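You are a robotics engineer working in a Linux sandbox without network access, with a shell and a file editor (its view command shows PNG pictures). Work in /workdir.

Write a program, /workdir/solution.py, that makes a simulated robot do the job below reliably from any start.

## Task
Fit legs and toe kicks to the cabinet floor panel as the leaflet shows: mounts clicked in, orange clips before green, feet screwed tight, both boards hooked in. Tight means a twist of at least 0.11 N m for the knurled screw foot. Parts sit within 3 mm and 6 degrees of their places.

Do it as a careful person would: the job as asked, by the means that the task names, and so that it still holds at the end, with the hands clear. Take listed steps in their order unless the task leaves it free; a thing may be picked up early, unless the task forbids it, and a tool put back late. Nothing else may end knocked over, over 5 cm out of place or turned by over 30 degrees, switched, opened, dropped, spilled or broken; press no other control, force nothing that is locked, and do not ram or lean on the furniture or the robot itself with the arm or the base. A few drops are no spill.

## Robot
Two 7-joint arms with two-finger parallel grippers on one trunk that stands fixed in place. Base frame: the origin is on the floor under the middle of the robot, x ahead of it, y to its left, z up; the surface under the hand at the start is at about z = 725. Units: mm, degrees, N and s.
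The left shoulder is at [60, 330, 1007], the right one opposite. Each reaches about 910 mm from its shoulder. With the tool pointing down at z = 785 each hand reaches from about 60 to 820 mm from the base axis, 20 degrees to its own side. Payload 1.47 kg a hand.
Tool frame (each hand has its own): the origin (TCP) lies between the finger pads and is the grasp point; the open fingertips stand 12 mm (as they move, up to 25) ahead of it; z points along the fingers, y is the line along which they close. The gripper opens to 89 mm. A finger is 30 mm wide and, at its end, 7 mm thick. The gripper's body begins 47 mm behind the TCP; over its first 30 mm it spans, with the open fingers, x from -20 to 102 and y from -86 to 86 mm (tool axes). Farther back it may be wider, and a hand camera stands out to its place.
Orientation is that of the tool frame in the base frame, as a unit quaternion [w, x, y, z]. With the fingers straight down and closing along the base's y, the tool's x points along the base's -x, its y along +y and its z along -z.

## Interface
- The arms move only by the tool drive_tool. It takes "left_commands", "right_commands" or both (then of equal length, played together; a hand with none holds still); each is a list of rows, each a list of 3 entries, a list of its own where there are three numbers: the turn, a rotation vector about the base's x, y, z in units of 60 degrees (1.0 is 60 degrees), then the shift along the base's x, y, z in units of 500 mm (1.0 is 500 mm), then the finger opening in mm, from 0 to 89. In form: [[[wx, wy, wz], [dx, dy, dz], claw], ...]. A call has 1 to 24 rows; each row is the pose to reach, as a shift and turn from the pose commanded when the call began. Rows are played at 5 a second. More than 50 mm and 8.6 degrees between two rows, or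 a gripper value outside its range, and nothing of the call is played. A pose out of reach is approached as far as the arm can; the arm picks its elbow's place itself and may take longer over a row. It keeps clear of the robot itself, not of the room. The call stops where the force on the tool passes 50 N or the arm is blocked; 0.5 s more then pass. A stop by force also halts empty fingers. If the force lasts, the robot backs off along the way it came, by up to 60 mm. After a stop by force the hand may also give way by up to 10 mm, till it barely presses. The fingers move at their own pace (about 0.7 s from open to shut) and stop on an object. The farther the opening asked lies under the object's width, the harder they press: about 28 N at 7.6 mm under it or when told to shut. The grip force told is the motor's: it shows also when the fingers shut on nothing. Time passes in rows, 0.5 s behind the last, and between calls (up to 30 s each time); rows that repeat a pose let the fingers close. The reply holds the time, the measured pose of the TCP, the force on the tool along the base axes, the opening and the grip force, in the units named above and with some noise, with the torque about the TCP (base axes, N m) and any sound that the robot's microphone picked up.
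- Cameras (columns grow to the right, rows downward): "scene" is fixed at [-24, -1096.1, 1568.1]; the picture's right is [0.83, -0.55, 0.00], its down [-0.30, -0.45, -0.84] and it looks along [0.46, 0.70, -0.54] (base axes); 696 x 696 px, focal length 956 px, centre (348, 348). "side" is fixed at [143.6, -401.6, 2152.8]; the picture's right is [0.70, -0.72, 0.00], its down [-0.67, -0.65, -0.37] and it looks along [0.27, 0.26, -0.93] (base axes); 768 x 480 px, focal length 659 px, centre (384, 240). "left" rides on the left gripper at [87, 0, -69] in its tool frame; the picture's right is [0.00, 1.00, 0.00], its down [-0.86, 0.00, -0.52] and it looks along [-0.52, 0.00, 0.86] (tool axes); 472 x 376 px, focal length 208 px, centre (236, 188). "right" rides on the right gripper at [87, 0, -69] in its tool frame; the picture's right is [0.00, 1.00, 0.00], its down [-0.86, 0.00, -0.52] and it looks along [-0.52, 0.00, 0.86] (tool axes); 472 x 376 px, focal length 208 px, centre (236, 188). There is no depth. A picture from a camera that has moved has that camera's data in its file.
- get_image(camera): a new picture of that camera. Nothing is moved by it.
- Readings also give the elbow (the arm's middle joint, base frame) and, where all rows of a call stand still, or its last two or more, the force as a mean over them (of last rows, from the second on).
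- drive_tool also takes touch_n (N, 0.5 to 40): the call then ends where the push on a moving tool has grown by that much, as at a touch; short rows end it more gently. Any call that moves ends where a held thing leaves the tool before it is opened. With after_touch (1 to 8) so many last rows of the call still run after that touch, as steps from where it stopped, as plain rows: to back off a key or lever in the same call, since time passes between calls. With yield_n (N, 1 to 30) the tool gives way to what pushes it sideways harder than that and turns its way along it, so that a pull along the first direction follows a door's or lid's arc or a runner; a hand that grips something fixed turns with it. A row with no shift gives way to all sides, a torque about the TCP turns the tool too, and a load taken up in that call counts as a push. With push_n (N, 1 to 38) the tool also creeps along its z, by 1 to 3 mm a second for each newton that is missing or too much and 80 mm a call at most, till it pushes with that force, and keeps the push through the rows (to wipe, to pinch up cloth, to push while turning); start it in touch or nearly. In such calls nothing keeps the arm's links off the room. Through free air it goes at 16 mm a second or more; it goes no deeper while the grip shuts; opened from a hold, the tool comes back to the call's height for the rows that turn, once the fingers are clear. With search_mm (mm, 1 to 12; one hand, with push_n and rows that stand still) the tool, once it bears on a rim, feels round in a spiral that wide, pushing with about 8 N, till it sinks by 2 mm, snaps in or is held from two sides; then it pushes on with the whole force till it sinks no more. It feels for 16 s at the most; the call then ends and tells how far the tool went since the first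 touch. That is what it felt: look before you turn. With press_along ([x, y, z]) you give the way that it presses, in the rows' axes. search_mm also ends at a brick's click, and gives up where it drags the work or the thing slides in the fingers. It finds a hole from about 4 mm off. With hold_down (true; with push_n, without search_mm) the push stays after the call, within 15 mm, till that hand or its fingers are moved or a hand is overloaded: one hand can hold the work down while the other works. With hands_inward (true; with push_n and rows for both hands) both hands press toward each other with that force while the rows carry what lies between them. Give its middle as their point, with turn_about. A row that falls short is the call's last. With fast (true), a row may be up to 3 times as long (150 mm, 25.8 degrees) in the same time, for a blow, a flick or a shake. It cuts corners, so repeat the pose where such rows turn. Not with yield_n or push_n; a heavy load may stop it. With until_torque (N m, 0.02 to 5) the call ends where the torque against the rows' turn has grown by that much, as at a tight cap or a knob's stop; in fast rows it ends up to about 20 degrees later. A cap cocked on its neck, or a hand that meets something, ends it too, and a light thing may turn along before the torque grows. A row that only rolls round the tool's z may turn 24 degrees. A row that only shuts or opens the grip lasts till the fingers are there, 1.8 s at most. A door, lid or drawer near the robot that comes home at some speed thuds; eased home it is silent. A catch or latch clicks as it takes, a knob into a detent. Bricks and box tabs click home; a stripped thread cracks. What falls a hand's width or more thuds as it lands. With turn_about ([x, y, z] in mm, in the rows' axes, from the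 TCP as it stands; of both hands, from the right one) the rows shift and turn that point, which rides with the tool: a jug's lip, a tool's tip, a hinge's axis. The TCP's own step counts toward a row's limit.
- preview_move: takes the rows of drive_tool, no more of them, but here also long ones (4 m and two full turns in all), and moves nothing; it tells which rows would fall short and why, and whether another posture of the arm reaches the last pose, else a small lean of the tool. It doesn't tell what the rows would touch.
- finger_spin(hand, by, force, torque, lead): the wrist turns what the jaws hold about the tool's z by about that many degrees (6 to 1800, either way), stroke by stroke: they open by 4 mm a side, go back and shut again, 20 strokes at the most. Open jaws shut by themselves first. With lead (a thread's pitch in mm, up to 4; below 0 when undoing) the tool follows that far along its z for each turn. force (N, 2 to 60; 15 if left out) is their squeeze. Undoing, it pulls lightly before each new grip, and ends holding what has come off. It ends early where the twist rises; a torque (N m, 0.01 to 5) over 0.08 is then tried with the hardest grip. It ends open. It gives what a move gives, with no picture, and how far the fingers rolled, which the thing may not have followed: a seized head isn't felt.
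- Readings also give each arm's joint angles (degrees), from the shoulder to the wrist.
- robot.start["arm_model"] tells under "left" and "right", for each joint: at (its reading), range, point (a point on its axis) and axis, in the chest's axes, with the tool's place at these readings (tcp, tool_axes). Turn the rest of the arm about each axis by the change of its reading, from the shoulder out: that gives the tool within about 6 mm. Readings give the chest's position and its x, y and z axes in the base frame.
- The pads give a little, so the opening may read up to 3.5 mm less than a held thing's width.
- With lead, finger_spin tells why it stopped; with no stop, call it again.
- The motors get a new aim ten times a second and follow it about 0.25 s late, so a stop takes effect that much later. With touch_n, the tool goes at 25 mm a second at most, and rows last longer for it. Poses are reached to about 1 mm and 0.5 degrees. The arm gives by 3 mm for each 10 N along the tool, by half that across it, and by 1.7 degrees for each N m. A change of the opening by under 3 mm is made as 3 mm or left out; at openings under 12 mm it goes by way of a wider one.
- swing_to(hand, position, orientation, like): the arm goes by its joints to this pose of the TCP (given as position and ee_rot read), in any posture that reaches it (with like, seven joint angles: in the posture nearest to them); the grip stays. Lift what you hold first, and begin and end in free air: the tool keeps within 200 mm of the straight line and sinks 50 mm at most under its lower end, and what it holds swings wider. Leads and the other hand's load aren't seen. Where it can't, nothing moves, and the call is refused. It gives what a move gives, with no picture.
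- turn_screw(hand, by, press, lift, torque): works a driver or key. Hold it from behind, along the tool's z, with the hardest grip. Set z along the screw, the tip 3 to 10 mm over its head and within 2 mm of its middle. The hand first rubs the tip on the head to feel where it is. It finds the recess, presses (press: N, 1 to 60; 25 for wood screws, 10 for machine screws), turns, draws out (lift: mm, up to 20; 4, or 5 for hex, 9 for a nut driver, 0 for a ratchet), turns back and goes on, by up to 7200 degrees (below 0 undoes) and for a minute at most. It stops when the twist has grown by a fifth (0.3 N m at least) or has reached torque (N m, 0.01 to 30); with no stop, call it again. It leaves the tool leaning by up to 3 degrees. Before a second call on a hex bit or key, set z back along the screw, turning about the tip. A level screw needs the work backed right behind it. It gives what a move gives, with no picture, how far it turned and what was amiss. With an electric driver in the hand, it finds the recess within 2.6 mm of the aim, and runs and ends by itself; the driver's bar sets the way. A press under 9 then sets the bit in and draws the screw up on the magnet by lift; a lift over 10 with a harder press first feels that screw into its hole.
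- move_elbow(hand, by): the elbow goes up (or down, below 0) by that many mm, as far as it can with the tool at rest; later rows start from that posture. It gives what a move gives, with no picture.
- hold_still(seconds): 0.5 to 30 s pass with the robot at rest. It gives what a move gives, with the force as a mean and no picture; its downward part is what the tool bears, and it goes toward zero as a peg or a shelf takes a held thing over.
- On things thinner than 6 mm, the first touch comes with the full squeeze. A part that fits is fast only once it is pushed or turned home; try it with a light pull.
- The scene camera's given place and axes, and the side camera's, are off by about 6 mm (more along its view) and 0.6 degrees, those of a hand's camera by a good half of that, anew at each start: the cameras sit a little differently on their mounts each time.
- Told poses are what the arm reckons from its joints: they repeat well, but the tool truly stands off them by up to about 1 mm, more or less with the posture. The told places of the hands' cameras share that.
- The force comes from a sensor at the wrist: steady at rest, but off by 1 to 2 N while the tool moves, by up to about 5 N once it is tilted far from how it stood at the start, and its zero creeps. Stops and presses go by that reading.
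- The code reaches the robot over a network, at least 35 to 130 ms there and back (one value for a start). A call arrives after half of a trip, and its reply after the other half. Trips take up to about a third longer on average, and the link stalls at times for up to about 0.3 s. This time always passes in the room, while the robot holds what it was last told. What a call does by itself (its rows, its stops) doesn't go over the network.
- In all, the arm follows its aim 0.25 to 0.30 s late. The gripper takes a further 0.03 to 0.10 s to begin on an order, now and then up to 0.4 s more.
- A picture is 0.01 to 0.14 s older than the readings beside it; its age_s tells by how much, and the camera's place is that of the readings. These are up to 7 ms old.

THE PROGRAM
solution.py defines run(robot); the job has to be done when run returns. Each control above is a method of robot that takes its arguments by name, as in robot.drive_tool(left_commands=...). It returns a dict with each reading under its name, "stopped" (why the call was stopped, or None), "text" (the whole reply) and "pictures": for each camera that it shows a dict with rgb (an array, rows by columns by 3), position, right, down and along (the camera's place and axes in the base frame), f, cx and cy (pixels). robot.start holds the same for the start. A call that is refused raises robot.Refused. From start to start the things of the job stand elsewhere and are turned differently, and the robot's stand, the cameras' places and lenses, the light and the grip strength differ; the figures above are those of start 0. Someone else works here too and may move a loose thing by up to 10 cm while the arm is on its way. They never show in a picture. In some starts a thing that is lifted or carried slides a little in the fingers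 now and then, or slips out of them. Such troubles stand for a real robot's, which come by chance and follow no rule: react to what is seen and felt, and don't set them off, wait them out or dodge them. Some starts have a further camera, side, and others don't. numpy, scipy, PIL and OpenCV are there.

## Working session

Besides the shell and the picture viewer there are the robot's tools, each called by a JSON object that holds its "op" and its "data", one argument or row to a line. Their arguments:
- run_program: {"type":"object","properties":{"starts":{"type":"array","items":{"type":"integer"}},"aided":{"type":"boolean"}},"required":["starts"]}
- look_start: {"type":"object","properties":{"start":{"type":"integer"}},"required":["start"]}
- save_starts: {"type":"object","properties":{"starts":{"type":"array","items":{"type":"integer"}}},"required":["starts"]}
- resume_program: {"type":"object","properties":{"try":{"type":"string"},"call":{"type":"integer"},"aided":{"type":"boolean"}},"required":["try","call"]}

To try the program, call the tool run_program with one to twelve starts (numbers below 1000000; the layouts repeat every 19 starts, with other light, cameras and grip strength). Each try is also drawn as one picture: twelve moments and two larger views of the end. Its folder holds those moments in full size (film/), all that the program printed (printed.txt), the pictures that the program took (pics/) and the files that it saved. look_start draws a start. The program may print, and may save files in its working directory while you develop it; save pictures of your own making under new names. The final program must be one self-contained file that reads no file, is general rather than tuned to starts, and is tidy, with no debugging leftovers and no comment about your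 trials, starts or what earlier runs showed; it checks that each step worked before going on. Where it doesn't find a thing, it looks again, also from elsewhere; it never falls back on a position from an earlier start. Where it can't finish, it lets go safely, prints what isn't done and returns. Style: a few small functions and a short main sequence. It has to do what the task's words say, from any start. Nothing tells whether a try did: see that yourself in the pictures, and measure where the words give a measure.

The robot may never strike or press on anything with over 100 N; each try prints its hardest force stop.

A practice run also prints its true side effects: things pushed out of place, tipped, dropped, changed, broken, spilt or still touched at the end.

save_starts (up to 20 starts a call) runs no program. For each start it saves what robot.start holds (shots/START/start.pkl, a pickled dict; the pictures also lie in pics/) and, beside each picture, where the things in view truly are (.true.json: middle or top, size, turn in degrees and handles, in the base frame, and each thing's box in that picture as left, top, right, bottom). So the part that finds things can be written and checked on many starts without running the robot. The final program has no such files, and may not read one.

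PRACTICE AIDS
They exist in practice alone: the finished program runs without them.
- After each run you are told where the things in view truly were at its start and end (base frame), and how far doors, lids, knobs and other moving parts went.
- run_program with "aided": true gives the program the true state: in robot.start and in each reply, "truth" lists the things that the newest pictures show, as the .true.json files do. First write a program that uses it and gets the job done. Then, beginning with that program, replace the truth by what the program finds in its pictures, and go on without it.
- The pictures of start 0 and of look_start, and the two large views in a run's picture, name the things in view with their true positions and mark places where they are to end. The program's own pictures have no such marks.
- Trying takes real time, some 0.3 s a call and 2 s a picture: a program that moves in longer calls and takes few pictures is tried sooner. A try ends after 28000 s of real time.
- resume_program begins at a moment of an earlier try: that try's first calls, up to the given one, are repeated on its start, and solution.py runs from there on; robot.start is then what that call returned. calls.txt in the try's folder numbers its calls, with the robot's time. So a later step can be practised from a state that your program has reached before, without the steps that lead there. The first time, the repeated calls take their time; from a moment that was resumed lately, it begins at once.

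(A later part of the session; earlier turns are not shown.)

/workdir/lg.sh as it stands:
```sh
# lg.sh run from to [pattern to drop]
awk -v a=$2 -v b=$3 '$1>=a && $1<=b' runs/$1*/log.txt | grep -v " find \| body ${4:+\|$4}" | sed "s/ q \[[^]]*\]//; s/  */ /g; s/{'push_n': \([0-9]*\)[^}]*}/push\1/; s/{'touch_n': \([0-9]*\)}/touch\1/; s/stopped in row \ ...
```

{"op": "run_program", "data": {
  "starts": [77,78,79,80,81,82,83,84]
}}

```text
start 77: the program ran to its end; ended at 936 s after 575 calls; force stops 0; side effects: plinth foot0 is still touched; picture: runs/019_start77/film.png
truly, at the start (base frame, mm): square cabinet leg middle [717.0, 46.0, 772.0], turned -131.0 degrees; square cabinet leg middle [678.0, 206.0, 772.0], turned -11.0 degrees; square cabinet leg middle [851.0, 129.0, 772.0], turned 54.0 degrees; square cabinet leg middle [760.0, -113.0, 772.0], turned -42.0 degrees; orange kick clip middle [585.0, -365.0, 732.0], turned -99.0 degrees; orange kick clip middle [591.0, -632.0, 732.0], turned 167.0 degrees; green kick clip middle [731.0, -438.0, 732.0], turned 100.0 degrees; green kick clip middle [579.0, -447.0, 732.0], turned 77.0 degrees; long toe kick middle [559.0, 137.0, 775.0], turned -5.0 degrees; short toe kick middle [610.0, -514.0, 779.0], turned -1.0 degrees; black leg mount middle [499.0, 63.0, 740.0], turned -90.0 degrees; knurled screw foot middle [480.0, -376.0, 743.0], turned 58.0 degrees; black leg mount middle [612.0, 58.0, 740.0], turned -97.0 degrees; knurled screw foot middle [433.0, -480.0, 743.0], turned 107.0 degrees; black leg mount middle [469.0, 288.0, 740.0], turned -23.0 degrees; knurled screw foot middle [416.0, -156.0, 743.0], turned -76.0 degrees
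truly, at the end (base frame, mm): square cabinet leg middle [659.0, -240.0, 793.0], turned 179.0 degrees; square cabinet leg middle [661.0, -60.0, 793.0], turned -91.0 degrees; square cabinet leg middle [519.0, -238.0, 793.0], turned -1.0 degrees; square cabinet leg middle [520.0, -59.0, 793.0], turned -91.0 degrees; orange kick clip middle [508.0, -59.0, 774.0], turned -91.0 degrees; orange kick clip middle [506.0, -239.0, 774.0], turned -91.0 degrees; green kick clip middle [659.0, -252.0, 774.0], turned 0.0 degrees; green kick clip middle [519.0, -251.0, 788.0], turned -1.0 degrees; long toe kick middle [559.0, 137.0, 775.0], turned -5.0 degrees; short toe kick middle [610.0, -514.0, 779.0], turned -1.0 degrees; black leg mount middle [520.0, -58.0, 752.0], turned -1.0 degrees; knurled screw foot middle [661.0, -59.0, 839.0], turned 87.0 degrees; black leg mount middle [658.0, -240.0, 752.0], turned 179.0 degrees; knurled screw foot middle [433.0, -480.0, 743.0], turned 107.0 degrees; black leg mount middle [660.0, -60.0, 752.0], turned -91.0 degrees; knurled screw foot middle [416.0, -156.0, 743.0], turned -76.0 degrees
Refused: row 1 steps farther than a row can; nothing moved

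start 78: the program ran to its end; ended at 343 s after 213 calls; force stops 0; side effects: none; picture: runs/019_start78/film.png
truly, at the start (base frame, mm): square cabinet leg middle [599.0, 144.0, 772.0], turned 141.0 degrees; square cabinet leg middle [906.0, 211.0, 772.0], turned 147.0 degrees; square cabinet leg middle [853.0, 243.0, 772.0], turned 4.0 degrees; square cabinet leg middle [899.0, 360.0, 772.0], turned 74.0 degrees; orange kick clip middle [778.0, -345.0, 732.0], turned -126.0 degrees; orange kick clip middle [536.0, -338.0, 732.0], turned -84.0 degrees; green kick clip middle [613.0, -256.0, 732.0], turned -16.0 degrees; green kick clip middle [893.0, -341.0, 732.0], turned 78.0 degrees; long toe kick middle [692.0, 327.0, 779.0], turned 177.0 degrees; short toe kick middle [705.0, -421.0, 779.0], turned 0.0 degrees; black leg mount middle [757.0, 208.0, 740.0], turned 171.0 degrees; knurled screw foot middle [499.0, -213.0, 743.0], turned 124.0 degrees; black leg mount middle [521.0, 204.0, 740.0], turned -48.0 degrees; knurled screw foot middle [601.0, -530.0, 743.0], turned -97.0 degrees; black leg mount middle [512.0, 1.0, 740.0], turned -12.0 degrees; knurled screw foot middle [655.0, -344.0, 743.0], turned -22.0 degrees
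truly, at the end (base frame, mm): square cabinet leg middle [599.0, 144.0, 772.0], turned 141.0 degrees; square cabinet leg middle [906.0, 211.0, 772.0], turned 147.0 degrees; square cabinet leg middle [853.0, 243.0, 772.0], turned 4.0 degrees; square cabinet leg middle [899.0, 360.0, 772.0], turned 74.0 degrees; orange kick clip middle [778.0, -345.0, 732.0], turned -126.0 degrees; orange kick clip middle [536.0, -338.0, 732.0], turned -84.0 degrees; green kick clip middle [613.0, -256.0, 732.0], turned -16.0 degrees; green kick clip middle [893.0, -341.0, 732.0], turned 78.0 degrees; long toe kick middle [692.0, 327.0, 779.0], turned 177.0 degrees; short toe kick middle [705.0, -421.0, 779.0], turned 0.0 degrees; black leg mount middle [760.0, 40.0, 752.0], turned -180.0 degrees; knurled screw foot middle [499.0, -213.0, 743.0], turned 124.0 degrees; black leg mount middle [764.0, -144.0, 758.0], turned -90.0 degrees; knurled screw foot middle [601.0, -530.0, 743.0], turned -97.0 degrees; black leg mount middle [512.0, 1.0, 740.0], turned -12.0 degrees; knurled screw foot middle [655.0, -344.0, 743.0], turned -22.0 degrees
! the right hand was held up 104
AssertionError: LOST ['mount']

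start 79: the program ran to its end; ended at 2160 s after 1649 calls; force stops 0; side effects: none; picture: runs/019_start79/film.png
truly, at the start (base frame, mm): square cabinet leg middle [762.0, -64.0, 772.0], turned 85.0 degrees; square cabinet leg middle [441.0, 221.0, 772.0], turned 91.0 degrees; square cabinet leg middle [888.0, 193.0, 772.0], turned 159.0 degrees; square cabinet leg middle [733.0, 201.0, 772.0], turned -20.0 degrees; orange kick clip middle [688.0, -300.0, 732.0], turned -73.0 degrees; orange kick clip middle [779.0, -397.0, 732.0], turned -105.0 degrees; green kick clip middle [678.0, -383.0, 732.0], turned 48.0 degrees; green kick clip middle [525.0, -622.0, 732.0], turned 61.0 degrees; long toe kick middle [584.0, 283.0, 779.0], turned -178.0 degrees; short toe kick middle [556.0, -482.0, 779.0], turned 1.0 degrees; black leg mount middle [515.0, 110.0, 740.0], turned -30.0 degrees; knurled screw foot middle [390.0, -265.0, 743.0], turned 53.0 degrees; black leg mount middle [521.0, 367.0, 740.0], turned -73.0 degrees; knurled screw foot middle [456.0, -390.0, 743.0], turned 117.0 degrees; black leg mount middle [658.0, 118.0, 740.0], turned 2.0 degrees; knurled screw foot middle [568.0, -305.0, 743.0], turned -158.0 degrees
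truly, at the end (base frame, mm): square cabinet leg middle [654.0, -191.0, 793.0], turned 89.0 degrees; square cabinet leg middle [657.0, -11.0, 793.0], turned 0.0 degrees; square cabinet leg middle [514.0, -189.0, 793.0], turned 89.0 degrees; square cabinet leg middle [516.0, -9.0, 793.0], turned -1.0 degrees; orange kick clip middle [504.0, -8.0, 774.0], turned -91.0 degrees; orange kick clip middle [502.0, -188.0, 774.0], turned -91.0 degrees; green kick clip middle [514.0, -201.0, 788.0], turned -1.0 degrees; green kick clip middle [653.0, -203.0, 774.0], turned -1.0 degrees; long toe kick middle [567.0, 108.0, 775.0], turned 180.0 degrees; short toe kick middle [556.0, -482.0, 779.0], turned 1.0 degrees; black leg mount middle [657.0, -11.0, 752.0], turned -91.0 degrees; knurled screw foot middle [390.0, -265.0, 743.0], turned 53.0 degrees; black leg mount middle [514.0, -188.0, 752.0], turned 89.0 degrees; knurled screw foot middle [456.0, -390.0, 743.0], turned 117.0 degrees; black leg mount middle [517.0, -8.0, 752.0], turned -1.0 degrees; knurled screw foot middle [657.0, -11.0, 839.0], turned -126.0 degrees
! the right hand was held up 110
! the foot does not get tight 892
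! the foot does not get tight 1264
! the foot does not get tight 1539
! the foot does not get tight 1594
! the foot does not get tight 1649
<run_path>.Mishap: the foot does not get tight

start 80: the program ran to its end; ended at 2297 s after 1757 calls; force stops 0; side effects: none; picture: runs/019_start80/film.png
truly, at the start (base frame, mm): square cabinet leg middle [541.0, 117.0, 772.0], turned -51.0 degrees; square cabinet leg middle [692.0, 100.0, 772.0], turned 124.0 degrees; square cabinet leg middle [771.0, -54.0, 772.0], turned 110.0 degrees; square cabinet leg middle [748.0, 153.0, 772.0], turned -80.0 degrees; orange kick clip middle [574.0, -325.0, 732.0], turned 176.0 degrees; orange kick clip middle [762.0, -240.0, 732.0], turned 4.0 degrees; green kick clip middle [731.0, -480.0, 732.0], turned -170.0 degrees; green kick clip middle [823.0, -431.0, 732.0], turned -27.0 degrees; long toe kick middle [562.0, 330.0, 775.0], turned -167.0 degrees; short toe kick middle [480.0, -553.0, 775.0], turned 165.0 degrees; black leg mount middle [455.0, 114.0, 740.0], turned -142.0 degrees; knurled screw foot middle [480.0, -316.0, 743.0], turned -31.0 degrees; black leg mount middle [474.0, 210.0, 740.0], turned 46.0 degrees; knurled screw foot middle [399.0, -444.0, 743.0], turned 146.0 degrees; black leg mount middle [650.0, 180.0, 740.0], turned -178.0 degrees; knurled screw foot middle [723.0, -346.0, 743.0], turned 95.0 degrees
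truly, at the end (base frame, mm): square cabinet leg middle [660.0, -10.0, 793.0], turned -89.0 degrees; square cabinet leg middle [659.0, -190.0, 793.0], turned 89.0 degrees; square cabinet leg middle [519.0, -189.0, 793.0], turned 90.0 degrees; square cabinet leg middle [520.0, -9.0, 793.0], turned -90.0 degrees; orange kick clip middle [508.0, -9.0, 774.0], turned -91.0 degrees; orange kick clip middle [507.0, -190.0, 774.0], turned -90.0 degrees; green kick clip middle [518.0, -202.0, 788.0], turned 180.0 degrees; green kick clip middle [659.0, -203.0, 774.0], turned 0.0 degrees; long toe kick middle [562.0, 330.0, 775.0], turned -167.0 degrees; short toe kick middle [480.0, -553.0, 775.0], turned 165.0 degrees; black leg mount middle [659.0, -190.0, 752.0], turned 180.0 degrees; knurled screw foot middle [480.0, -316.0, 743.0], turned -31.0 degrees; black leg mount middle [660.0, -10.0, 752.0], turned 0.0 degrees; knurled screw foot middle [399.0, -444.0, 743.0], turned 146.0 degrees; black leg mount middle [519.0, -189.0, 752.0], turned 180.0 degrees; knurled screw foot middle [660.0, -10.0, 839.0], turned 126.0 degrees
! a mount has been moved 125
! the green clip would not go in 521
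! the right hand was held up 552
! the foot does not get tight 1013
! the foot does not get tight 1385
! the foot does not get tight 1757
<run_path>.Mishap: the foot does not get tight

start 81: the program ran to its end; ended at 427 s after 270 calls; force stops 0; side effects: none; picture: runs/019_start81/film.png
truly, at the start (base frame, mm): square cabinet leg middle [789.0, 147.0, 772.0], turned 54.0 degrees; square cabinet leg middle [449.0, 410.0, 772.0], turned 127.0 degrees; square cabinet leg middle [609.0, 418.0, 772.0], turned 23.0 degrees; square cabinet leg middle [816.0, 223.0, 772.0], turned -34.0 degrees; orange kick clip middle [649.0, -258.0, 732.0], turned 158.0 degrees; orange kick clip middle [550.0, -340.0, 732.0], turned 85.0 degrees; green kick clip middle [742.0, -249.0, 732.0], turned -98.0 degrees; green kick clip middle [690.0, -383.0, 732.0], turned -84.0 degrees; long toe kick middle [590.0, 327.0, 779.0], turned -180.0 degrees; short toe kick middle [595.0, -488.0, 775.0], turned -2.0 degrees; black leg mount middle [440.0, 152.0, 740.0], turned -111.0 degrees; knurled screw foot middle [410.0, -221.0, 743.0], turned -98.0 degrees; black leg mount middle [434.0, 241.0, 740.0], turned -164.0 degrees; knurled screw foot middle [497.0, -412.0, 743.0], turned 83.0 degrees; black leg mount middle [554.0, 213.0, 740.0], turned 80.0 degrees; knurled screw foot middle [541.0, -255.0, 743.0], turned -4.0 degrees
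truly, at the end (base frame, mm): square cabinet leg middle [789.0, 147.0, 772.0], turned 54.0 degrees; square cabinet leg middle [449.0, 410.0, 772.0], turned 127.0 degrees; square cabinet leg middle [609.0, 418.0, 772.0], turned 23.0 degrees; square cabinet leg middle [816.0, 223.0, 772.0], turned -34.0 degrees; orange kick clip middle [649.0, -258.0, 732.0], turned 158.0 degrees; orange kick clip middle [550.0, -340.0, 732.0], turned 85.0 degrees; green kick clip middle [742.0, -249.0, 732.0], turned -98.0 degrees; green kick clip middle [690.0, -383.0, 732.0], turned -84.0 degrees; long toe kick middle [590.0, 327.0, 779.0], turned -180.0 degrees; short toe kick middle [595.0, -488.0, 775.0], turned -2.0 degrees; black leg mount middle [660.0, -140.0, 752.0], turned -180.0 degrees; knurled screw foot middle [410.0, -221.0, 743.0], turned -98.0 degrees; black leg mount middle [520.0, 40.0, 752.0], turned -180.0 degrees; knurled screw foot middle [497.0, -412.0, 743.0], turned 83.0 degrees; black leg mount middle [660.0, 40.0, 752.0], turned 90.0 degrees; knurled screw foot middle [541.0, -255.0, 743.0], turned -4.0 degrees
! the left hand was held up 162
AssertionError: LOST ['mount']

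start 82: the program ran to its end; ended at 300 s after 193 calls; force stops 0; side effects: none; picture: runs/019_start82/film.png
truly, at the start (base frame, mm): square cabinet leg middle [717.0, 134.0, 772.0], turned 85.0 degrees; square cabinet leg middle [420.0, -82.0, 772.0], turned -17.0 degrees; square cabinet leg middle [885.0, 192.0, 772.0], turned -43.0 degrees; square cabinet leg middle [788.0, 142.0, 772.0], turned -152.0 degrees; orange kick clip middle [660.0, -398.0, 732.0], turned -144.0 degrees; orange kick clip middle [650.0, -309.0, 732.0], turned -5.0 degrees; green kick clip middle [732.0, -298.0, 732.0], turned -93.0 degrees; green kick clip middle [753.0, -411.0, 732.0], turned 71.0 degrees; long toe kick middle [560.0, 323.0, 779.0], turned -166.0 degrees; short toe kick middle [594.0, -485.0, 779.0], turned 3.0 degrees; black leg mount middle [447.0, 99.0, 740.0], turned -102.0 degrees; knurled screw foot middle [465.0, -332.0, 743.0], turned -90.0 degrees; black leg mount middle [473.0, 177.0, 740.0], turned -4.0 degrees; knurled screw foot middle [653.0, -592.0, 743.0], turned 20.0 degrees; black leg mount middle [540.0, 100.0, 740.0], turned 158.0 degrees; knurled screw foot middle [565.0, -348.0, 743.0], turned -109.0 degrees
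truly, at the end (base frame, mm): square cabinet leg middle [717.0, 134.0, 772.0], turned 85.0 degrees; square cabinet leg middle [420.0, -82.0, 772.0], turned -17.0 degrees; square cabinet leg middle [885.0, 192.0, 772.0], turned -43.0 degrees; square cabinet leg middle [788.0, 142.0, 772.0], turned -152.0 degrees; orange kick clip middle [660.0, -398.0, 732.0], turned -144.0 degrees; orange kick clip middle [650.0, -309.0, 732.0], turned -5.0 degrees; green kick clip middle [732.0, -298.0, 732.0], turned -93.0 degrees; green kick clip middle [753.0, -411.0, 732.0], turned 71.0 degrees; long toe kick middle [560.0, 323.0, 779.0], turned -166.0 degrees; short toe kick middle [594.0, -485.0, 779.0], turned 3.0 degrees; black leg mount middle [447.0, 99.0, 740.0], turned -102.0 degrees; knurled screw foot middle [465.0, -332.0, 743.0], turned -90.0 degrees; black leg mount middle [473.0, 177.0, 740.0], turned -4.0 degrees; knurled screw foot middle [653.0, -592.0, 743.0], turned 20.0 degrees; black leg mount middle [660.0, -9.0, 753.0], turned 90.0 degrees; knurled screw foot middle [565.0, -348.0, 743.0], turned -109.0 degrees
! the part is not in the fingers 83
AssertionError: LOST ['mount']

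start 83: the program ran to its end; ended at 2028 s after 1524 calls; force stops 0; side effects: none; picture: runs/019_start83/film.png
truly, at the start (base frame, mm): square cabinet leg middle [715.0, 179.0, 772.0], turned -113.0 degrees; square cabinet leg middle [442.0, 176.0, 772.0], turned -119.0 degrees; square cabinet leg middle [518.0, 371.0, 772.0], turned -98.0 degrees; square cabinet leg middle [842.0, 243.0, 772.0], turned 49.0 degrees; orange kick clip middle [866.0, -383.0, 732.0], turned 164.0 degrees; orange kick clip middle [741.0, -306.0, 732.0], turned -157.0 degrees; green kick clip middle [736.0, -235.0, 732.0], turned -91.0 degrees; green kick clip middle [776.0, -399.0, 732.0], turned 148.0 degrees; long toe kick middle [713.0, 332.0, 779.0], turned -174.0 degrees; short toe kick middle [539.0, -498.0, 775.0], turned -25.0 degrees; black leg mount middle [414.0, 41.0, 740.0], turned 167.0 degrees; knurled screw foot middle [473.0, -278.0, 743.0], turned -100.0 degrees; black leg mount middle [464.0, 290.0, 740.0], turned -107.0 degrees; knurled screw foot middle [442.0, -386.0, 743.0], turned 28.0 degrees; black leg mount middle [722.0, 243.0, 740.0], turned 170.0 degrees; knurled screw foot middle [623.0, -256.0, 743.0], turned -175.0 degrees
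truly, at the end (base frame, mm): square cabinet leg middle [658.0, -142.0, 793.0], turned -92.0 degrees; square cabinet leg middle [664.0, 38.0, 793.0], turned -91.0 degrees; square cabinet leg middle [524.0, 43.0, 793.0], turned -91.0 degrees; square cabinet leg middle [518.0, -137.0, 793.0], turned -2.0 degrees; orange kick clip middle [505.0, -136.0, 774.0], turned -92.0 degrees; orange kick clip middle [511.0, 44.0, 774.0], turned -91.0 degrees; green kick clip middle [658.0, -154.0, 774.0], turned -2.0 degrees; green kick clip middle [518.0, -149.0, 788.0], turned -2.0 degrees; long toe kick middle [713.0, 332.0, 779.0], turned -174.0 degrees; short toe kick middle [539.0, -498.0, 775.0], turned -25.0 degrees; black leg mount middle [657.0, -142.0, 752.0], turned 88.0 degrees; knurled screw foot middle [473.0, -278.0, 743.0], turned -100.0 degrees; black leg mount middle [664.0, 38.0, 752.0], turned -91.0 degrees; knurled screw foot middle [442.0, -386.0, 743.0], turned 28.0 degrees; black leg mount middle [517.0, -136.0, 752.0], turned 178.0 degrees; knurled screw foot middle [623.0, -256.0, 743.0], turned -175.0 degrees
! a mount has been moved 153
! the foot does not get tight 839
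! the foot does not get tight 1211
! the foot does not get tight 1414
! the foot does not get tight 1469
! the foot does not get tight 1524
<run_path>.Mishap: the foot does not get tight

start 84: the program ran to its end; ended at 605 s after 389 calls; force stops 0; side effects: none; picture: runs/019_start84/film.png
truly, at the start (base frame, mm): square cabinet leg middle [748.0, 163.0, 772.0], turned -24.0 degrees; square cabinet leg middle [764.0, 281.0, 772.0], turned 135.0 degrees; square cabinet leg middle [760.0, -39.0, 772.0], turned -175.0 degrees; square cabinet leg middle [759.0, 222.0, 772.0], turned 39.0 degrees; orange kick clip middle [633.0, -259.0, 732.0], turned -114.0 degrees; orange kick clip middle [447.0, -384.0, 732.0], turned -174.0 degrees; green kick clip middle [702.0, -405.0, 732.0], turned -114.0 degrees; green kick clip middle [737.0, -265.0, 732.0], turned 21.0 degrees; long toe kick middle [550.0, 365.0, 779.0], turned 175.0 degrees; short toe kick middle [650.0, -513.0, 775.0], turned 22.0 degrees; black leg mount middle [486.0, 171.0, 740.0], turned -20.0 degrees; knurled screw foot middle [542.0, -318.0, 743.0], turned -101.0 degrees; black leg mount middle [513.0, 268.0, 740.0], turned -85.0 degrees; knurled screw foot middle [438.0, -295.0, 743.0], turned -13.0 degrees; black leg mount middle [600.0, 155.0, 740.0], turned 108.0 degrees; knurled screw foot middle [414.0, -179.0, 743.0], turned -115.0 degrees
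truly, at the end (base frame, mm): square cabinet leg middle [748.0, 163.0, 772.0], turned -24.0 degrees; square cabinet leg middle [764.0, 281.0, 772.0], turned 135.0 degrees; square cabinet leg middle [786.0, -74.0, 740.0], turned -111.0 degrees; square cabinet leg middle [660.0, 40.0, 793.0], turned 0.0 degrees; orange kick clip middle [633.0, -259.0, 732.0], turned -114.0 degrees; orange kick clip middle [447.0, -384.0, 732.0], turned -174.0 degrees; green kick clip middle [702.0, -405.0, 732.0], turned -114.0 degrees; green kick clip middle [737.0, -265.0, 732.0], turned 21.0 degrees; long toe kick middle [550.0, 365.0, 779.0], turned 175.0 degrees; short toe kick middle [650.0, -513.0, 775.0], turned 22.0 degrees; black leg mount middle [659.0, 41.0, 752.0], turned 0.0 degrees; knurled screw foot middle [542.0, -318.0, 743.0], turned -101.0 degrees; black leg mount middle [519.0, 40.0, 752.0], turned -90.0 degrees; knurled screw foot middle [438.0, -295.0, 743.0], turned -13.0 degrees; black leg mount middle [659.0, -139.0, 752.0], turned 90.0 degrees; knurled screw foot middle [414.0, -179.0, 743.0], turned -115.0 degrees
! the right hand was held up 221
! the right hand was held up 279
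AssertionError: LOST ['leg']
```

```bash
cd /workdir; for s in 77 78 79 80 81 82 83 84; do echo "== $s"; grep -h "PECK" runs/019_start$s/log.txt | awk '{ if ($4=="orange"||$4=="green") {k=$4; a=$6; r=$7; h=$8} else {k=$4; a=$5; r=$6; h=$7}; printf "%s%s:%s ", (a==0? "\n" k " ":""), a, h}' | tr '\n' '|' ; echo; done
```

```text
== 77
|mount 0:2.7 |mount 0:1.8 |mount 0:2.3 |mount 0:1.9 |leg 0:1.0 |leg 0:20.5 1:18.8 2:1.3 |leg 0:21.0 1:1.8 |leg 0:0.1 |orange 0:0.6 |orange 0:1.0 |green 0:0.2 |green 0:-0.0 |foot 0:-0.4 
== 78
|mount 0:2.3 
== 79
|mount 0:3.8 1:5.9 2:3.1 |mount 0:5.0 1:6.1 2:5.6 3:6.3 4:5.8 5:5.9 6:2.7 |mount 0:2.0 |mount 0:1.4 |leg 0:19.6 1:-0.1 |leg 0:19.6 1:24.4 2:-0.1 |leg 0:4.3 1:-2.0 |leg 0:-0.2 |orange 0:-0.3 |orange 0:0.4 |green 0:0.3 |green 0:-0.6 |foot 0:0.0 
== 80
|mount 0:2.1 |mount 0:2.5 |mount 0:2.3 |mount 0:1.9 |leg 0:1.1 |leg 0:20.4 1:17.6 2:19.3 3:20.4 4:2.7 |leg 0:3.2 |leg 0:19.8 1:2.0 |orange 0:4.2 1:4.1 2:2.9 |orange 0:-0.5 |green 0:49.2 1:53.0 2:52.7 3:52.6 4:53.3 5:53.2 6:53.2 7:52.0 8:54.2 9:52.3 10:58.7 11:47.7 12:47.6 13:47.3 14:48.0 15:52.5 |green 0:-0.1 |green 0:0.4 |foot 0:1.1 
== 81
|mount 0:2.1 |mount 0:2.5 |mount 0:2.0 
== 82
|mount 0:-2.6 
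== 83
|mount 0:4.7 1:4.3 2:6.1 3:7.2 4:6.0 5:2.7 |mount 0:3.0 |mount 0:2.1 |mount 0:0.8 |leg 0:20.9 1:19.2 2:2.6 |leg 0:2.0 |leg 0:0.1 |leg 0:-0.5 |orange 0:0.4 |orange 0:-1.1 |green 0:0.9 |green 0:-0.1 |foot 0:0.5 
== 84
|mount 0:7.0 1:1.7 |mount 0:1.9 |mount 0:2.1 |mount 0:2.2 |leg 0:1.6 
```

```bash
cd /workdir; grep -n "SWEEP\|STROKE" runs/019_start79/log.txt | head -30; grep -n "SWEEP\|STROKE" runs/019_start77/log.txt | head -30
```

```text
720: 558  819.3 SWEEP left 0 240 0
729: 567  837.5 STROKE 240 105.7 0.0
735: 572  851.5 STROKE 240 104.3 0.021
741: 577  865.7 STROKE 240 103.0 0.02
747: 582  879.4 STROKE 240 101.7 0.01
753: 587  893.3 STROKE 240 100.3 0.01
759: 592  907.5 STROKE 240 99.0 0.01
765: 597  921.8 STROKE 240 97.7 0.01
771: 602  935.2 STROKE 240 96.3 0.009
777: 607  948.6 STROKE 232 95.0 -0.14
782: 611  955.8 STROKE 8 95.0 -0.18
787: 615  960.2 STROKE 8 95.0 -0.12
792: 619  964.7 STROKE 0 95.0 -0.13
797: 623  969.1 STROKE 8 94.9 -0.161
802: 627  973.7 STROKE 0 94.9 -0.13
807: 631  978.2 STROKE 8 94.9 -0.14
812: 635  982.6 STROKE 8 94.8 -0.1
817: 639  987.0 STROKE 8 94.8 -0.15
822: 643  991.4 STROKE 8 94.7 -0.14
827: 647  995.8 STROKE 0 94.7 -0.03
832: 651 1000.2 STROKE 8 94.7 -0.13
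837: 655 1004.6 STROKE 8 94.6 -0.13
842: 659 1009.0 STROKE 8 94.6 -0.13
847: 663 1013.4 STROKE 0 94.6 -0.129
852: 667 1017.9 STROKE 8 94.6 -0.03
857: 671 1022.3 STROKE 0 94.6 -0.12
862: 675 1026.7 STROKE 8 94.5 -0.15
867: 679 1031.1 STROKE 8 94.5 -0.13
872: 683 1035.5 STROKE 8 94.4 -0.12
877: 687 1039.8 STROKE 8 94.4 -0.13
579: 455  721.3 SWEEP right 0 240 0
588: 464  740.6 STROKE 240 105.7 0.01
594: 469  754.3 STROKE 240 104.3 0.01
600: 474  768.2 STROKE 240 103.0 0.021
606: 479  782.0 STROKE 240 101.7 0.01
612: 484  795.8 STROKE 240 100.3 0.02
618: 489  809.5 STROKE 240 99.0 0.03
624: 494  823.4 STROKE 240 97.7 0.021
630: 499  837.1 STROKE 240 96.3 0.01
636: 504  850.9 STROKE 232 95.0 -0.13
641: 508  858.5 STROKE 8 95.0 -0.18
646: 512  863.3 STROKE 0 95.0 -0.13
651: 516  868.3 STROKE 0 95.0 -0.01
656: 520  872.9 STROKE 0 95.0 -0.01
661: 524  877.4 STROKE 0 95.0 -0.03
666: 528  882.0 STROKE 0 95.0 -0.04
671: 532  886.6 STROKE 0 95.0 -0.079
676: 536  891.4 STROKE 0 95.0 -0.12
681: 540  896.2 STROKE 0 95.0 -0.13
686: 544  900.8 STROKE 0 95.0 -0.13
691: 548  905.4 STROKE 0 95.0 -0.01
696: 552  910.0 STROKE 0 95.0 -0.031
701: 556  914.5 STROKE 0 95.0 -0.02
706: 560  919.1 STROKE 0 95.0 -0.02
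711: 564  923.7 STROKE 0 95.0 -0.1
716: 568  928.3 STROKE 0 95.0 -0.1
721: 572  932.9 STROKE 0 95.0 -0.158
```

```bash
cd /workdir; sh lg.sh 019_start79 556 630 | head -90
```

```text
 556 817.5 . r 13 [450.5 -461. 999.3] F [1.3 -0.4 -0.6] T [0.07 0.18 -0.03] o 56.8 
 557 819.3 . r 0 swing [450. -461.9 1000.2] F [1.1 -0.4 -1.1] T [0.07 0.14 -0.01] o 56.8 
 558 819.3 SWEEP left 0 240 0
 559 823.0 . l 15 [657.8 -10.5 913.5] F [0.5 0.2 -0.5] T [-0.04 0.03 0.] o 57.2 
 561 824.1 panel [-0.77 0.28 -0.48 0.08 0.07 0.11]
 562 825.0 . l 1 [655.6 -10.2 912.5] F [0.3 0.2 -0.7] T [-0.06 0.03 -0.01] o 57.2 
 563 827.2 . l 8 touch5 [656.3 -10.1 876.] F [0.5 0. -0.7] T [-0.03 0.04 -0.01] o 57.2 
 564 828.8 . l 1 [656.2 -10.3 876.3] F [0.6 0. -0.6] T [-0.03 0.05 -0.01] o 49.2 
 565 834.6 . l 30 {'until_torque': 0.1} [657.3 -11.3 875.1] F [2.2 -0.5 -0.7] T [-0.12 -0.26 0.03] o 48.8 
 566 836.4 . l 30 {'until_torque': 0.1} [657.2 -11.1 874.8] F [2.1 -1.2 -0.7] T [-0.19 -0.25 0.] o 48.8 
 567 837.5 . l 1 [655.9 -11. 874.3] F [0.3 0. -0.7] T [-0.02 0.02 0.] o 57.6 
 567 837.5 STROKE 240 105.7 0.0
 568 841.1 . l 15 {'fast': True} [656.7 -10.4 873.9] F [0.4 0. -0.7] T [-0.02 0.04 -0.01] o 57.6 
 569 842.6 . l 1 [656.6 -10.5 874.2] F [0.4 0. -0.6] T [-0.03 0.03 0.] o 48.8 
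 570 848.7 . l 30 {'until_torque': 0.1} [656.4 -10.7 873.3] F [1.6 0.3 -0.4] T [-0.06 -0.15 0.01] o 48.8 
 571 850.5 . l 30 {'until_torque': 0.1} [656.8 -11. 873.] F [0.9 -0.3 -0.6] T [-0.17 -0.08 0.02] o 48.8 
 572 851.5 . l 1 [656.1 -10.3 873.] F [0.4 0.2 -0.8] T [-0.04 0.03 0.] o 57.2 
 572 851.5 STROKE 240 104.3 0.021
 573 855.1 . l 15 {'fast': True} [655.9 -10.9 874.1] F [0.2 0.4 -0.8] T [-0.07 -0.01 -0.01] o 57.2 
 574 856.7 . l 1 [656.2 -10.8 874.1] F [0.3 0.2 2.1] T [-0.04 0.03 -0.01] o 49.2 
 575 862.9 . l 30 {'until_torque': 0.1} [657.2 -10.9 873.1] F [1.6 -1.1 1.9] T [-0.28 -0.22 0.03] o 49.2 
 576 864.7 . l 30 {'until_torque': 0.1} [657. -10.9 872.8] F [1.5 -1.2 1.7] T [-0.33 -0.17 0.01] o 49.2 
 577 865.7 . l 1 [656.2 -10.1 871.5] F [0.1 0.2 -0.5] T [-0.07 0. -0.01] o 56.8 
 577 865.7 STROKE 240 103.0 0.02
 578 869.3 . l 15 {'fast': True} [655.9 -11.1 871.6] F [0.2 0.3 -0.6] T [-0.09 0.01 0.] o 56.8 
 579 870.9 . l 1 [656.2 -10.4 871.6] F [0.2 0.3 -0.4] T [-0.07 -0.01 0.01] o 48.8 
 580 876.5 . l 30 {'until_torque': 0.1} [656.9 -11. 870.6] F [1.3 -0.7 -0.6] T [-0.18 -0.1 0.02] o 48.8 
 581 878.3 . l 30 {'until_torque': 0.1} [656.8 -10.7 870.4] F [1. -1.3 -0.5] T [-0.3 -0.14 0.01] o 48.8 
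 582 879.4 . l 1 [656. -10.1 870.4] F [0.2 0.2 -0.6] T [-0.05 0. 0.] o 57.2 
 582 879.4 STROKE 240 101.7 0.01
 583 883.1 . l 15 {'fast': True} [656.4 -10.6 870.4] F [0.2 0.1 -0.4] T [-0.04 0. 0.] o 57.2 
 584 884.7 . l 1 [657. -10.1 870.5] F [-0.2 0.3 -0.6] T [-0.06 -0.05 -0.01] o 48.8 
 585 890.5 . l 30 {'until_torque': 0.1} [656.5 -10.3 869.5] F [0.4 -1.1 -0.5] T [-0.18 -0.07 0.01] o 48.8 
 586 892.3 . l 30 {'until_torque': 0.1} [656.5 -10.3 869.2] F [0.2 -0.1 -0.5] T [-0.1 -0.01 0.01] o 48.8 
 587 893.3 . l 1 [656.5 -10.3 869.2] F [0.1 0.4 -0.4] T [-0.09 -0.01 0.] o 57.2 
 587 893.3 STROKE 240 100.3 0.01
 588 896.9 . l 15 {'fast': True} [656.9 -9.7 868.2] F [0.1 0.4 -0.8] T [-0.08 0. -0.01] o 57.2 
 589 898.5 . l 1 [656.9 -10. 869.2] F [0.2 0.4 -0.4] T [-0.08 0.01 -0.01] o 49.2 
 590 904.7 . l 30 {'until_torque': 0.1} [656.8 -11. 868.2] F [0.5 -0.6 -0.6] T [-0.2 -0.1 0.01] o 49.2 
 591 906.5 . l 30 {'until_torque': 0.1} [656.4 -10.6 867.9] F [0.2 -0.1 -0.5] T [-0.18 -0.01 0.] o 49.2 
 592 907.5 . l 1 [656.6 -10. 868.] F [0.2 0.2 -0.6] T [-0.06 0. -0.01] o 56.8 
 592 907.5 STROKE 240 99.0 0.01
 593 911.1 . l 15 {'fast': True} [655.6 -10.5 867.5] F [0.1 0.4 -0.6] T [-0.09 -0.02 0.] o 56.8 
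 594 912.7 . l 1 [656.2 -10. 868.] F [0.2 0.4 -0.5] T [-0.09 -0.02 -0.01] o 48.8 
 595 918.9 . l 30 {'until_torque': 0.1} [657.4 -10.6 867.3] F [1.5 -1.2 -0.4] T [-0.19 -0.15 0.02] o 48.8 
 596 920.8 . l 30 {'until_torque': 0.1} [656.7 -10.6 866.6] F [0.7 -0.9 -0.5] T [-0.2 -0.09 0.01] o 48.8 
 597 921.8 . l 1 [656.7 -10.7 866.5] F [0. 0.4 -0.5] T [-0.09 -0.03 0.] o 57.6 
 597 921.8 STROKE 240 97.7 0.01
 598 925.4 . l 15 {'fast': True} [656. -10.5 865.8] F [0. 0.1 -0.7] T [-0.05 -0.02 0.] o 57.6 
 599 927.0 . l 1 [656.2 -10.2 866.7] F [0.2 0.3 -0.4] T [-0.07 -0.02 0.] o 48.8 
 600 932.4 . l 30 {'until_torque': 0.1} [657.4 -10.9 865.5] F [0.7 -0.8 -0.4] T [-0.14 -0.13 0.02] o 48.8 
 601 934.2 . l 30 {'until_torque': 0.1} [656.9 -10.4 865.2] F [0.9 -0.8 -0.3] T [-0.14 -0.13 0.01] o 48.8 
 602 935.2 . l 1 [657. -10.4 865.1] F [0.1 0.3 -0.5] T [-0.07 -0.01 0.] o 57.2 
 602 935.2 STROKE 240 96.3 0.009
 603 938.8 . l 15 {'fast': True} [656.8 -10.8 865.3] F [0.1 0.3 -0.6] T [-0.07 -0.01 0.01] o 57.2 
 604 940.4 . l 1 [657.1 -10.4 865.5] F [0.2 0.3 -0.4] T [-0.08 -0.01 0.01] o 49.2 
 605 945.8 . l 30 {'until_torque': 0.1} [656.7 -10.7 864.3] F [0.8 -1. -0.6] T [-0.19 -0.08 0.02] o 49.2 
 606 947.6 . l 30 {'until_torque': 0.1} [656.5 -10.6 864.1] F [0.4 -0.6 -0.6] T [-0.09 -0.02 -0.13] o 49.2 STOP6: the torque grew by the amount 
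 607 948.6 . l 1 [656.5 -10.5 864.1] F [0.3 0.2 -0.5] T [-0.07 0. 0.01] o 56.8 
 607 948.6 STROKE 232 95.0 -0.14
 608 952.2 . l 15 {'fast': True} [656.6 -10.1 863.6] F [0. 0.8 -0.8] T [-0.14 -0.06 0.] o 56.8 
 609 953.8 . l 1 [656.5 -10.2 864.1] F [0.2 0.4 -0.4] T [-0.09 -0.01 -0.01] o 49.2 
 610 954.8 . l 30 {'until_torque': 0.1} [656.5 -10.3 864.] F [0.6 0.5 -0.3] T [-0.07 -0.02 -0.18] o 49.2 STOP3: the torque grew by the amount 
 611 955.8 . l 1 [656.5 -10.3 864.] F [0.1 0.3 -0.3] T [-0.07 -0.03 0.] o 57.6 
 611 955.8 STROKE 8 95.0 -0.18
 612 956.6 . l 1 {'fast': True} [656.7 -10. 863.8] F [0.2 0.3 -0.3] T [-0.07 -0.01 0.01] o 57.6 
 613 958.2 . l 1 [656.6 -10. 864.1] F [0.3 0.2 -0.3] T [-0.06 0.01 0.01] o 48.4 
 614 959.2 . l 30 {'until_torque': 0.1} [656.7 -9.9 864.1] F [0.6 0.9 -0.5] T [-0.05 0. -0.11] o 48.4 STOP3: the torque grew by the amount 
 615 960.2 . l 1 [656.7 -9.9 864.] F [0.2 0.4 -0.5] T [-0.09 -0.01 0.01] o 57.2 
 615 960.2 STROKE 8 95.0 -0.12
 616 961.1 . l 1 {'fast': True} [655.9 -10.5 863.9] F [0.3 0.4 -0.4] T [-0.1 0. 0.01] o 57.2 
 617 962.7 . l 1 [655.9 -10.4 864.1] F [0.2 0.4 -0.4] T [-0.1 0. 0.01] o 48.8 
 618 963.7 . l 30 {'until_torque': 0.1} [656.7 -10.7 864.] F [1. 0.1 0.1] T [-0.11 -0.05 -0.12] o 48.4 STOP3: the torque grew by the amount 
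 619 964.7 . l 1 [656.7 -10.7 864.1] F [0.1 0.3 -0.2] T [-0.08 -0.01 0.01] o 57.2 
 619 964.7 STROKE 0 95.0 -0.13
 620 965.5 . l 1 {'fast': True} [656. -10. 863.7] F [0.1 0.2 -0.6] T [-0.06 -0.03 0.01] o 57.2 
 621 967.1 . l 1 [656.1 -9.9 863.8] F [0.3 0.2 -0.5] T [-0.07 -0.01 0.] o 48.8 
 622 968.0 . l 30 {'until_torque': 0.1} [656.8 -9.1 863.7] F [1. 1. -0.4] T [-0.03 -0.02 -0.14] o 48.4 STOP3: the torque grew by the amount 
 623 969.1 . l 1 [656.5 -9.5 863.8] F [0. 0.5 -0.5] T [-0.11 -0.03 0.02] o 57.2 
 623 969.1 STROKE 8 94.9 -0.161
 624 969.9 . l 1 {'fast': True} [656.1 -11. 863.7] F [0.1 0.3 -0.6] T [-0.07 -0.03 0.01] o 57.2 
 625 971.7 . l 1 [656. -11.3 863.8] F [0.2 0.3 -0.4] T [-0.08 -0.02 0.01] o 48.8 
 626 972.6 . l 30 {'until_torque': 0.1} [656.5 -10.5 863.7] F [1.7 1.1 -0.4] T [-0.01 -0.07 -0.12] o 48.4 STOP3: the torque grew by the amount 
 627 973.7 . l 1 [655.9 -11.1 863.7] F [0.2 0.4 -0.5] T [-0.09 -0.01 0.01] o 57.2 
 627 973.7 STROKE 0 94.9 -0.13
 628 974.5 . l 1 {'fast': True} [655.9 -11.2 863.7] F [0. 0.3 -0.5] T [-0.08 -0.02 0.01] o 57.2 
 629 976.2 . l 1 [656. -11.2 863.9] F [0. 0.5 -0.4] T [-0.1 -0.03 0.01] o 48.8 
 630 977.2 . l 30 {'until_torque': 0.1} [656.3 -10.2 863.8] F [1.5 1.2 -0.4] T [-0.03 -0.1 -0.12] o 48.8 STOP3: the torque grew by the amount 
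```

```bash
cd /workdir; for s in 77 78 79 80 81 82 83 84; do echo "== $s"; grep -h "left the tool\|thud\|!!" runs/019_start$s/log.txt | sed "s/ q \[[^]]*\]//; s/  */ /g" | cut -c1-200; done; sh lg.sh 019_start77 570 600; tail -12 runs/019_start77/log.txt | cut -c1-200
```

```text
== 77
 247 413.8 slide leg [ 1. -4. 0.] 1.11 [ 0. -2. -1.] 0.92 !!
== 78
 104 184.8 . r 20 [ 758.4 -140.2 886.4] F [-0.2 -0.2 0.1] T [ 0.02 -0.03 -0.01] o 4.4 stopped in row 20 (right hand): the held thing left the tool thud
== 79
 76 127.5 slide mount [ 1. -7. 0.] 0.8 [-2. 0. 1.] 0.59 !!
 110 172.8 . r 7 [594. 191.6 875.1] F [ 0.9 -0.4 -0.3] T [0.06 0.13 0.06] o 0.0 stopped in row 7 (right hand): the held thing left the tool; 
 204 311.6 slide mount [ 3. -3. 3.] 0.75 [ 1.5 -1. 1. ] 0.65 !!
 257 387.0 slide long board [ 0. -8. -1.] 0.63 [ 0. -2. 1.] 0.35 !!
 308 473.0 slide leg [ 2. -4. 0.] 0.84 [ 0. -2. -1.] 0.66 !!
 386 572.2 slide leg [ 2.5 -6. -1. ] 0.63 [ 0.5 -2. -1. ] 0.49 !!
== 80
 277 454.4 slide leg [ 1.5 -4. 0. ] 1.05 [ 0.5 -2. 0. ] 0.89 !!
 552 803.1 . r 4 [ 465.9 -500. 980.3] F [ 0.2 -0.2 0.1] T [ 0.03 0.04 -0.01] o 0.0 stopped in row 3 (right hand): the held thing left the tool; thud
== 81
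 162 274.4 . l 22 [ 534.7 -108.1 884. ] F [ 0.8 -0.3 -0.3] T [0.05 0.11 0.01] o 0.0 stopped in row 20 (left hand): the held thing left the tool; thud
== 82
 78 137.1 . r 21 {'touch_n': 5} [660.6 -9.1 809.2] F [-0.2 0.1 0.4] T [ 0. -0.05 0. ] o 0.0 stopped in row 16 (right hand): the held thing left the tool 
 81 138.9 slide mount [ -5. -34. 1.] 0.59 [-2. -1. 0.] 0.35 !!
== 83
 96 161.4 slide mount [-2. -2. 3.] 0.53 [ 0. -2. -1.] 0.45 !!
 268 423.6 slide leg [ 3.5 -2. 1. ] 0.67 [1. 0. 0.] 0.54 !!
== 84
 221 350.3 . r 7 [754.8 -38.7 864.8] F [ 0.5 0.3 -0.3] T [-0.02 0.04 -0.04] o 0.0 stopped in row 5 (right hand): the held thing left the tool; 
 279 443.6 . r 7 [770.8 -35.3 880.7] F [ 1.1 -0.1 0. ] T [ 0.01 0.12 -0.01] o 0.0 stopped in row 5 (right hand): the held thing left the tool; 
 570 930.8 . r 1 [659.9 -58.4 864.8] F [0.8 0.7 0.1] T [-0.06 0.13 0.02] o 48.8 
 571 931.8 . r 30 {'until_torque': 0.1} [661.2 -60.5 864.1] F [2.8 -1.5 0.3] T [-0.09 -0.13 -0.14] o 48.8 STOP2: the torque grew by the amount 
 572 932.9 . r 1 [660. -58.4 864.2] F [0.5 0.6 0.1] T [-0.05 0.1 0.02] o 57.6 
 572 932.9 STROKE 0 95.0 -0.158
 573 933.9 . r 1 {'fast': True} [659.4 -57.9 864.2] F [0.8 0.4 0.1] T [-0.03 0.13 0.02] o 57.6 
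 574 935.5 . r 1 [659.7 -58.2 864.5] F [0.7 0.6 0.1] T [-0.05 0.12 0.01] o 48.5 
 574 935.5 Traceback (most recent call last):
 574 935.5 end real 1788 cpu 63
    self.reply = self.robot.drive_tool(**self.rows(poses[first:first + 24]), **options)
                 ~~~~~~~~~~~~~~~~~~~~~^^^^^^^^^^^^^^^^^^^^^^^^^^^^^^^^^^^^^^^^^^^^^^^^^
  File "solution.py", line 1225, in call
    reply = getattr(self.robot, name)(**arguments)
    return self._answer()
           ~~~~~~~~~~~~^^
Refused: row 1 steps farther than a row can; nothing moved

 574  935.5 end real 1788 cpu 63
```

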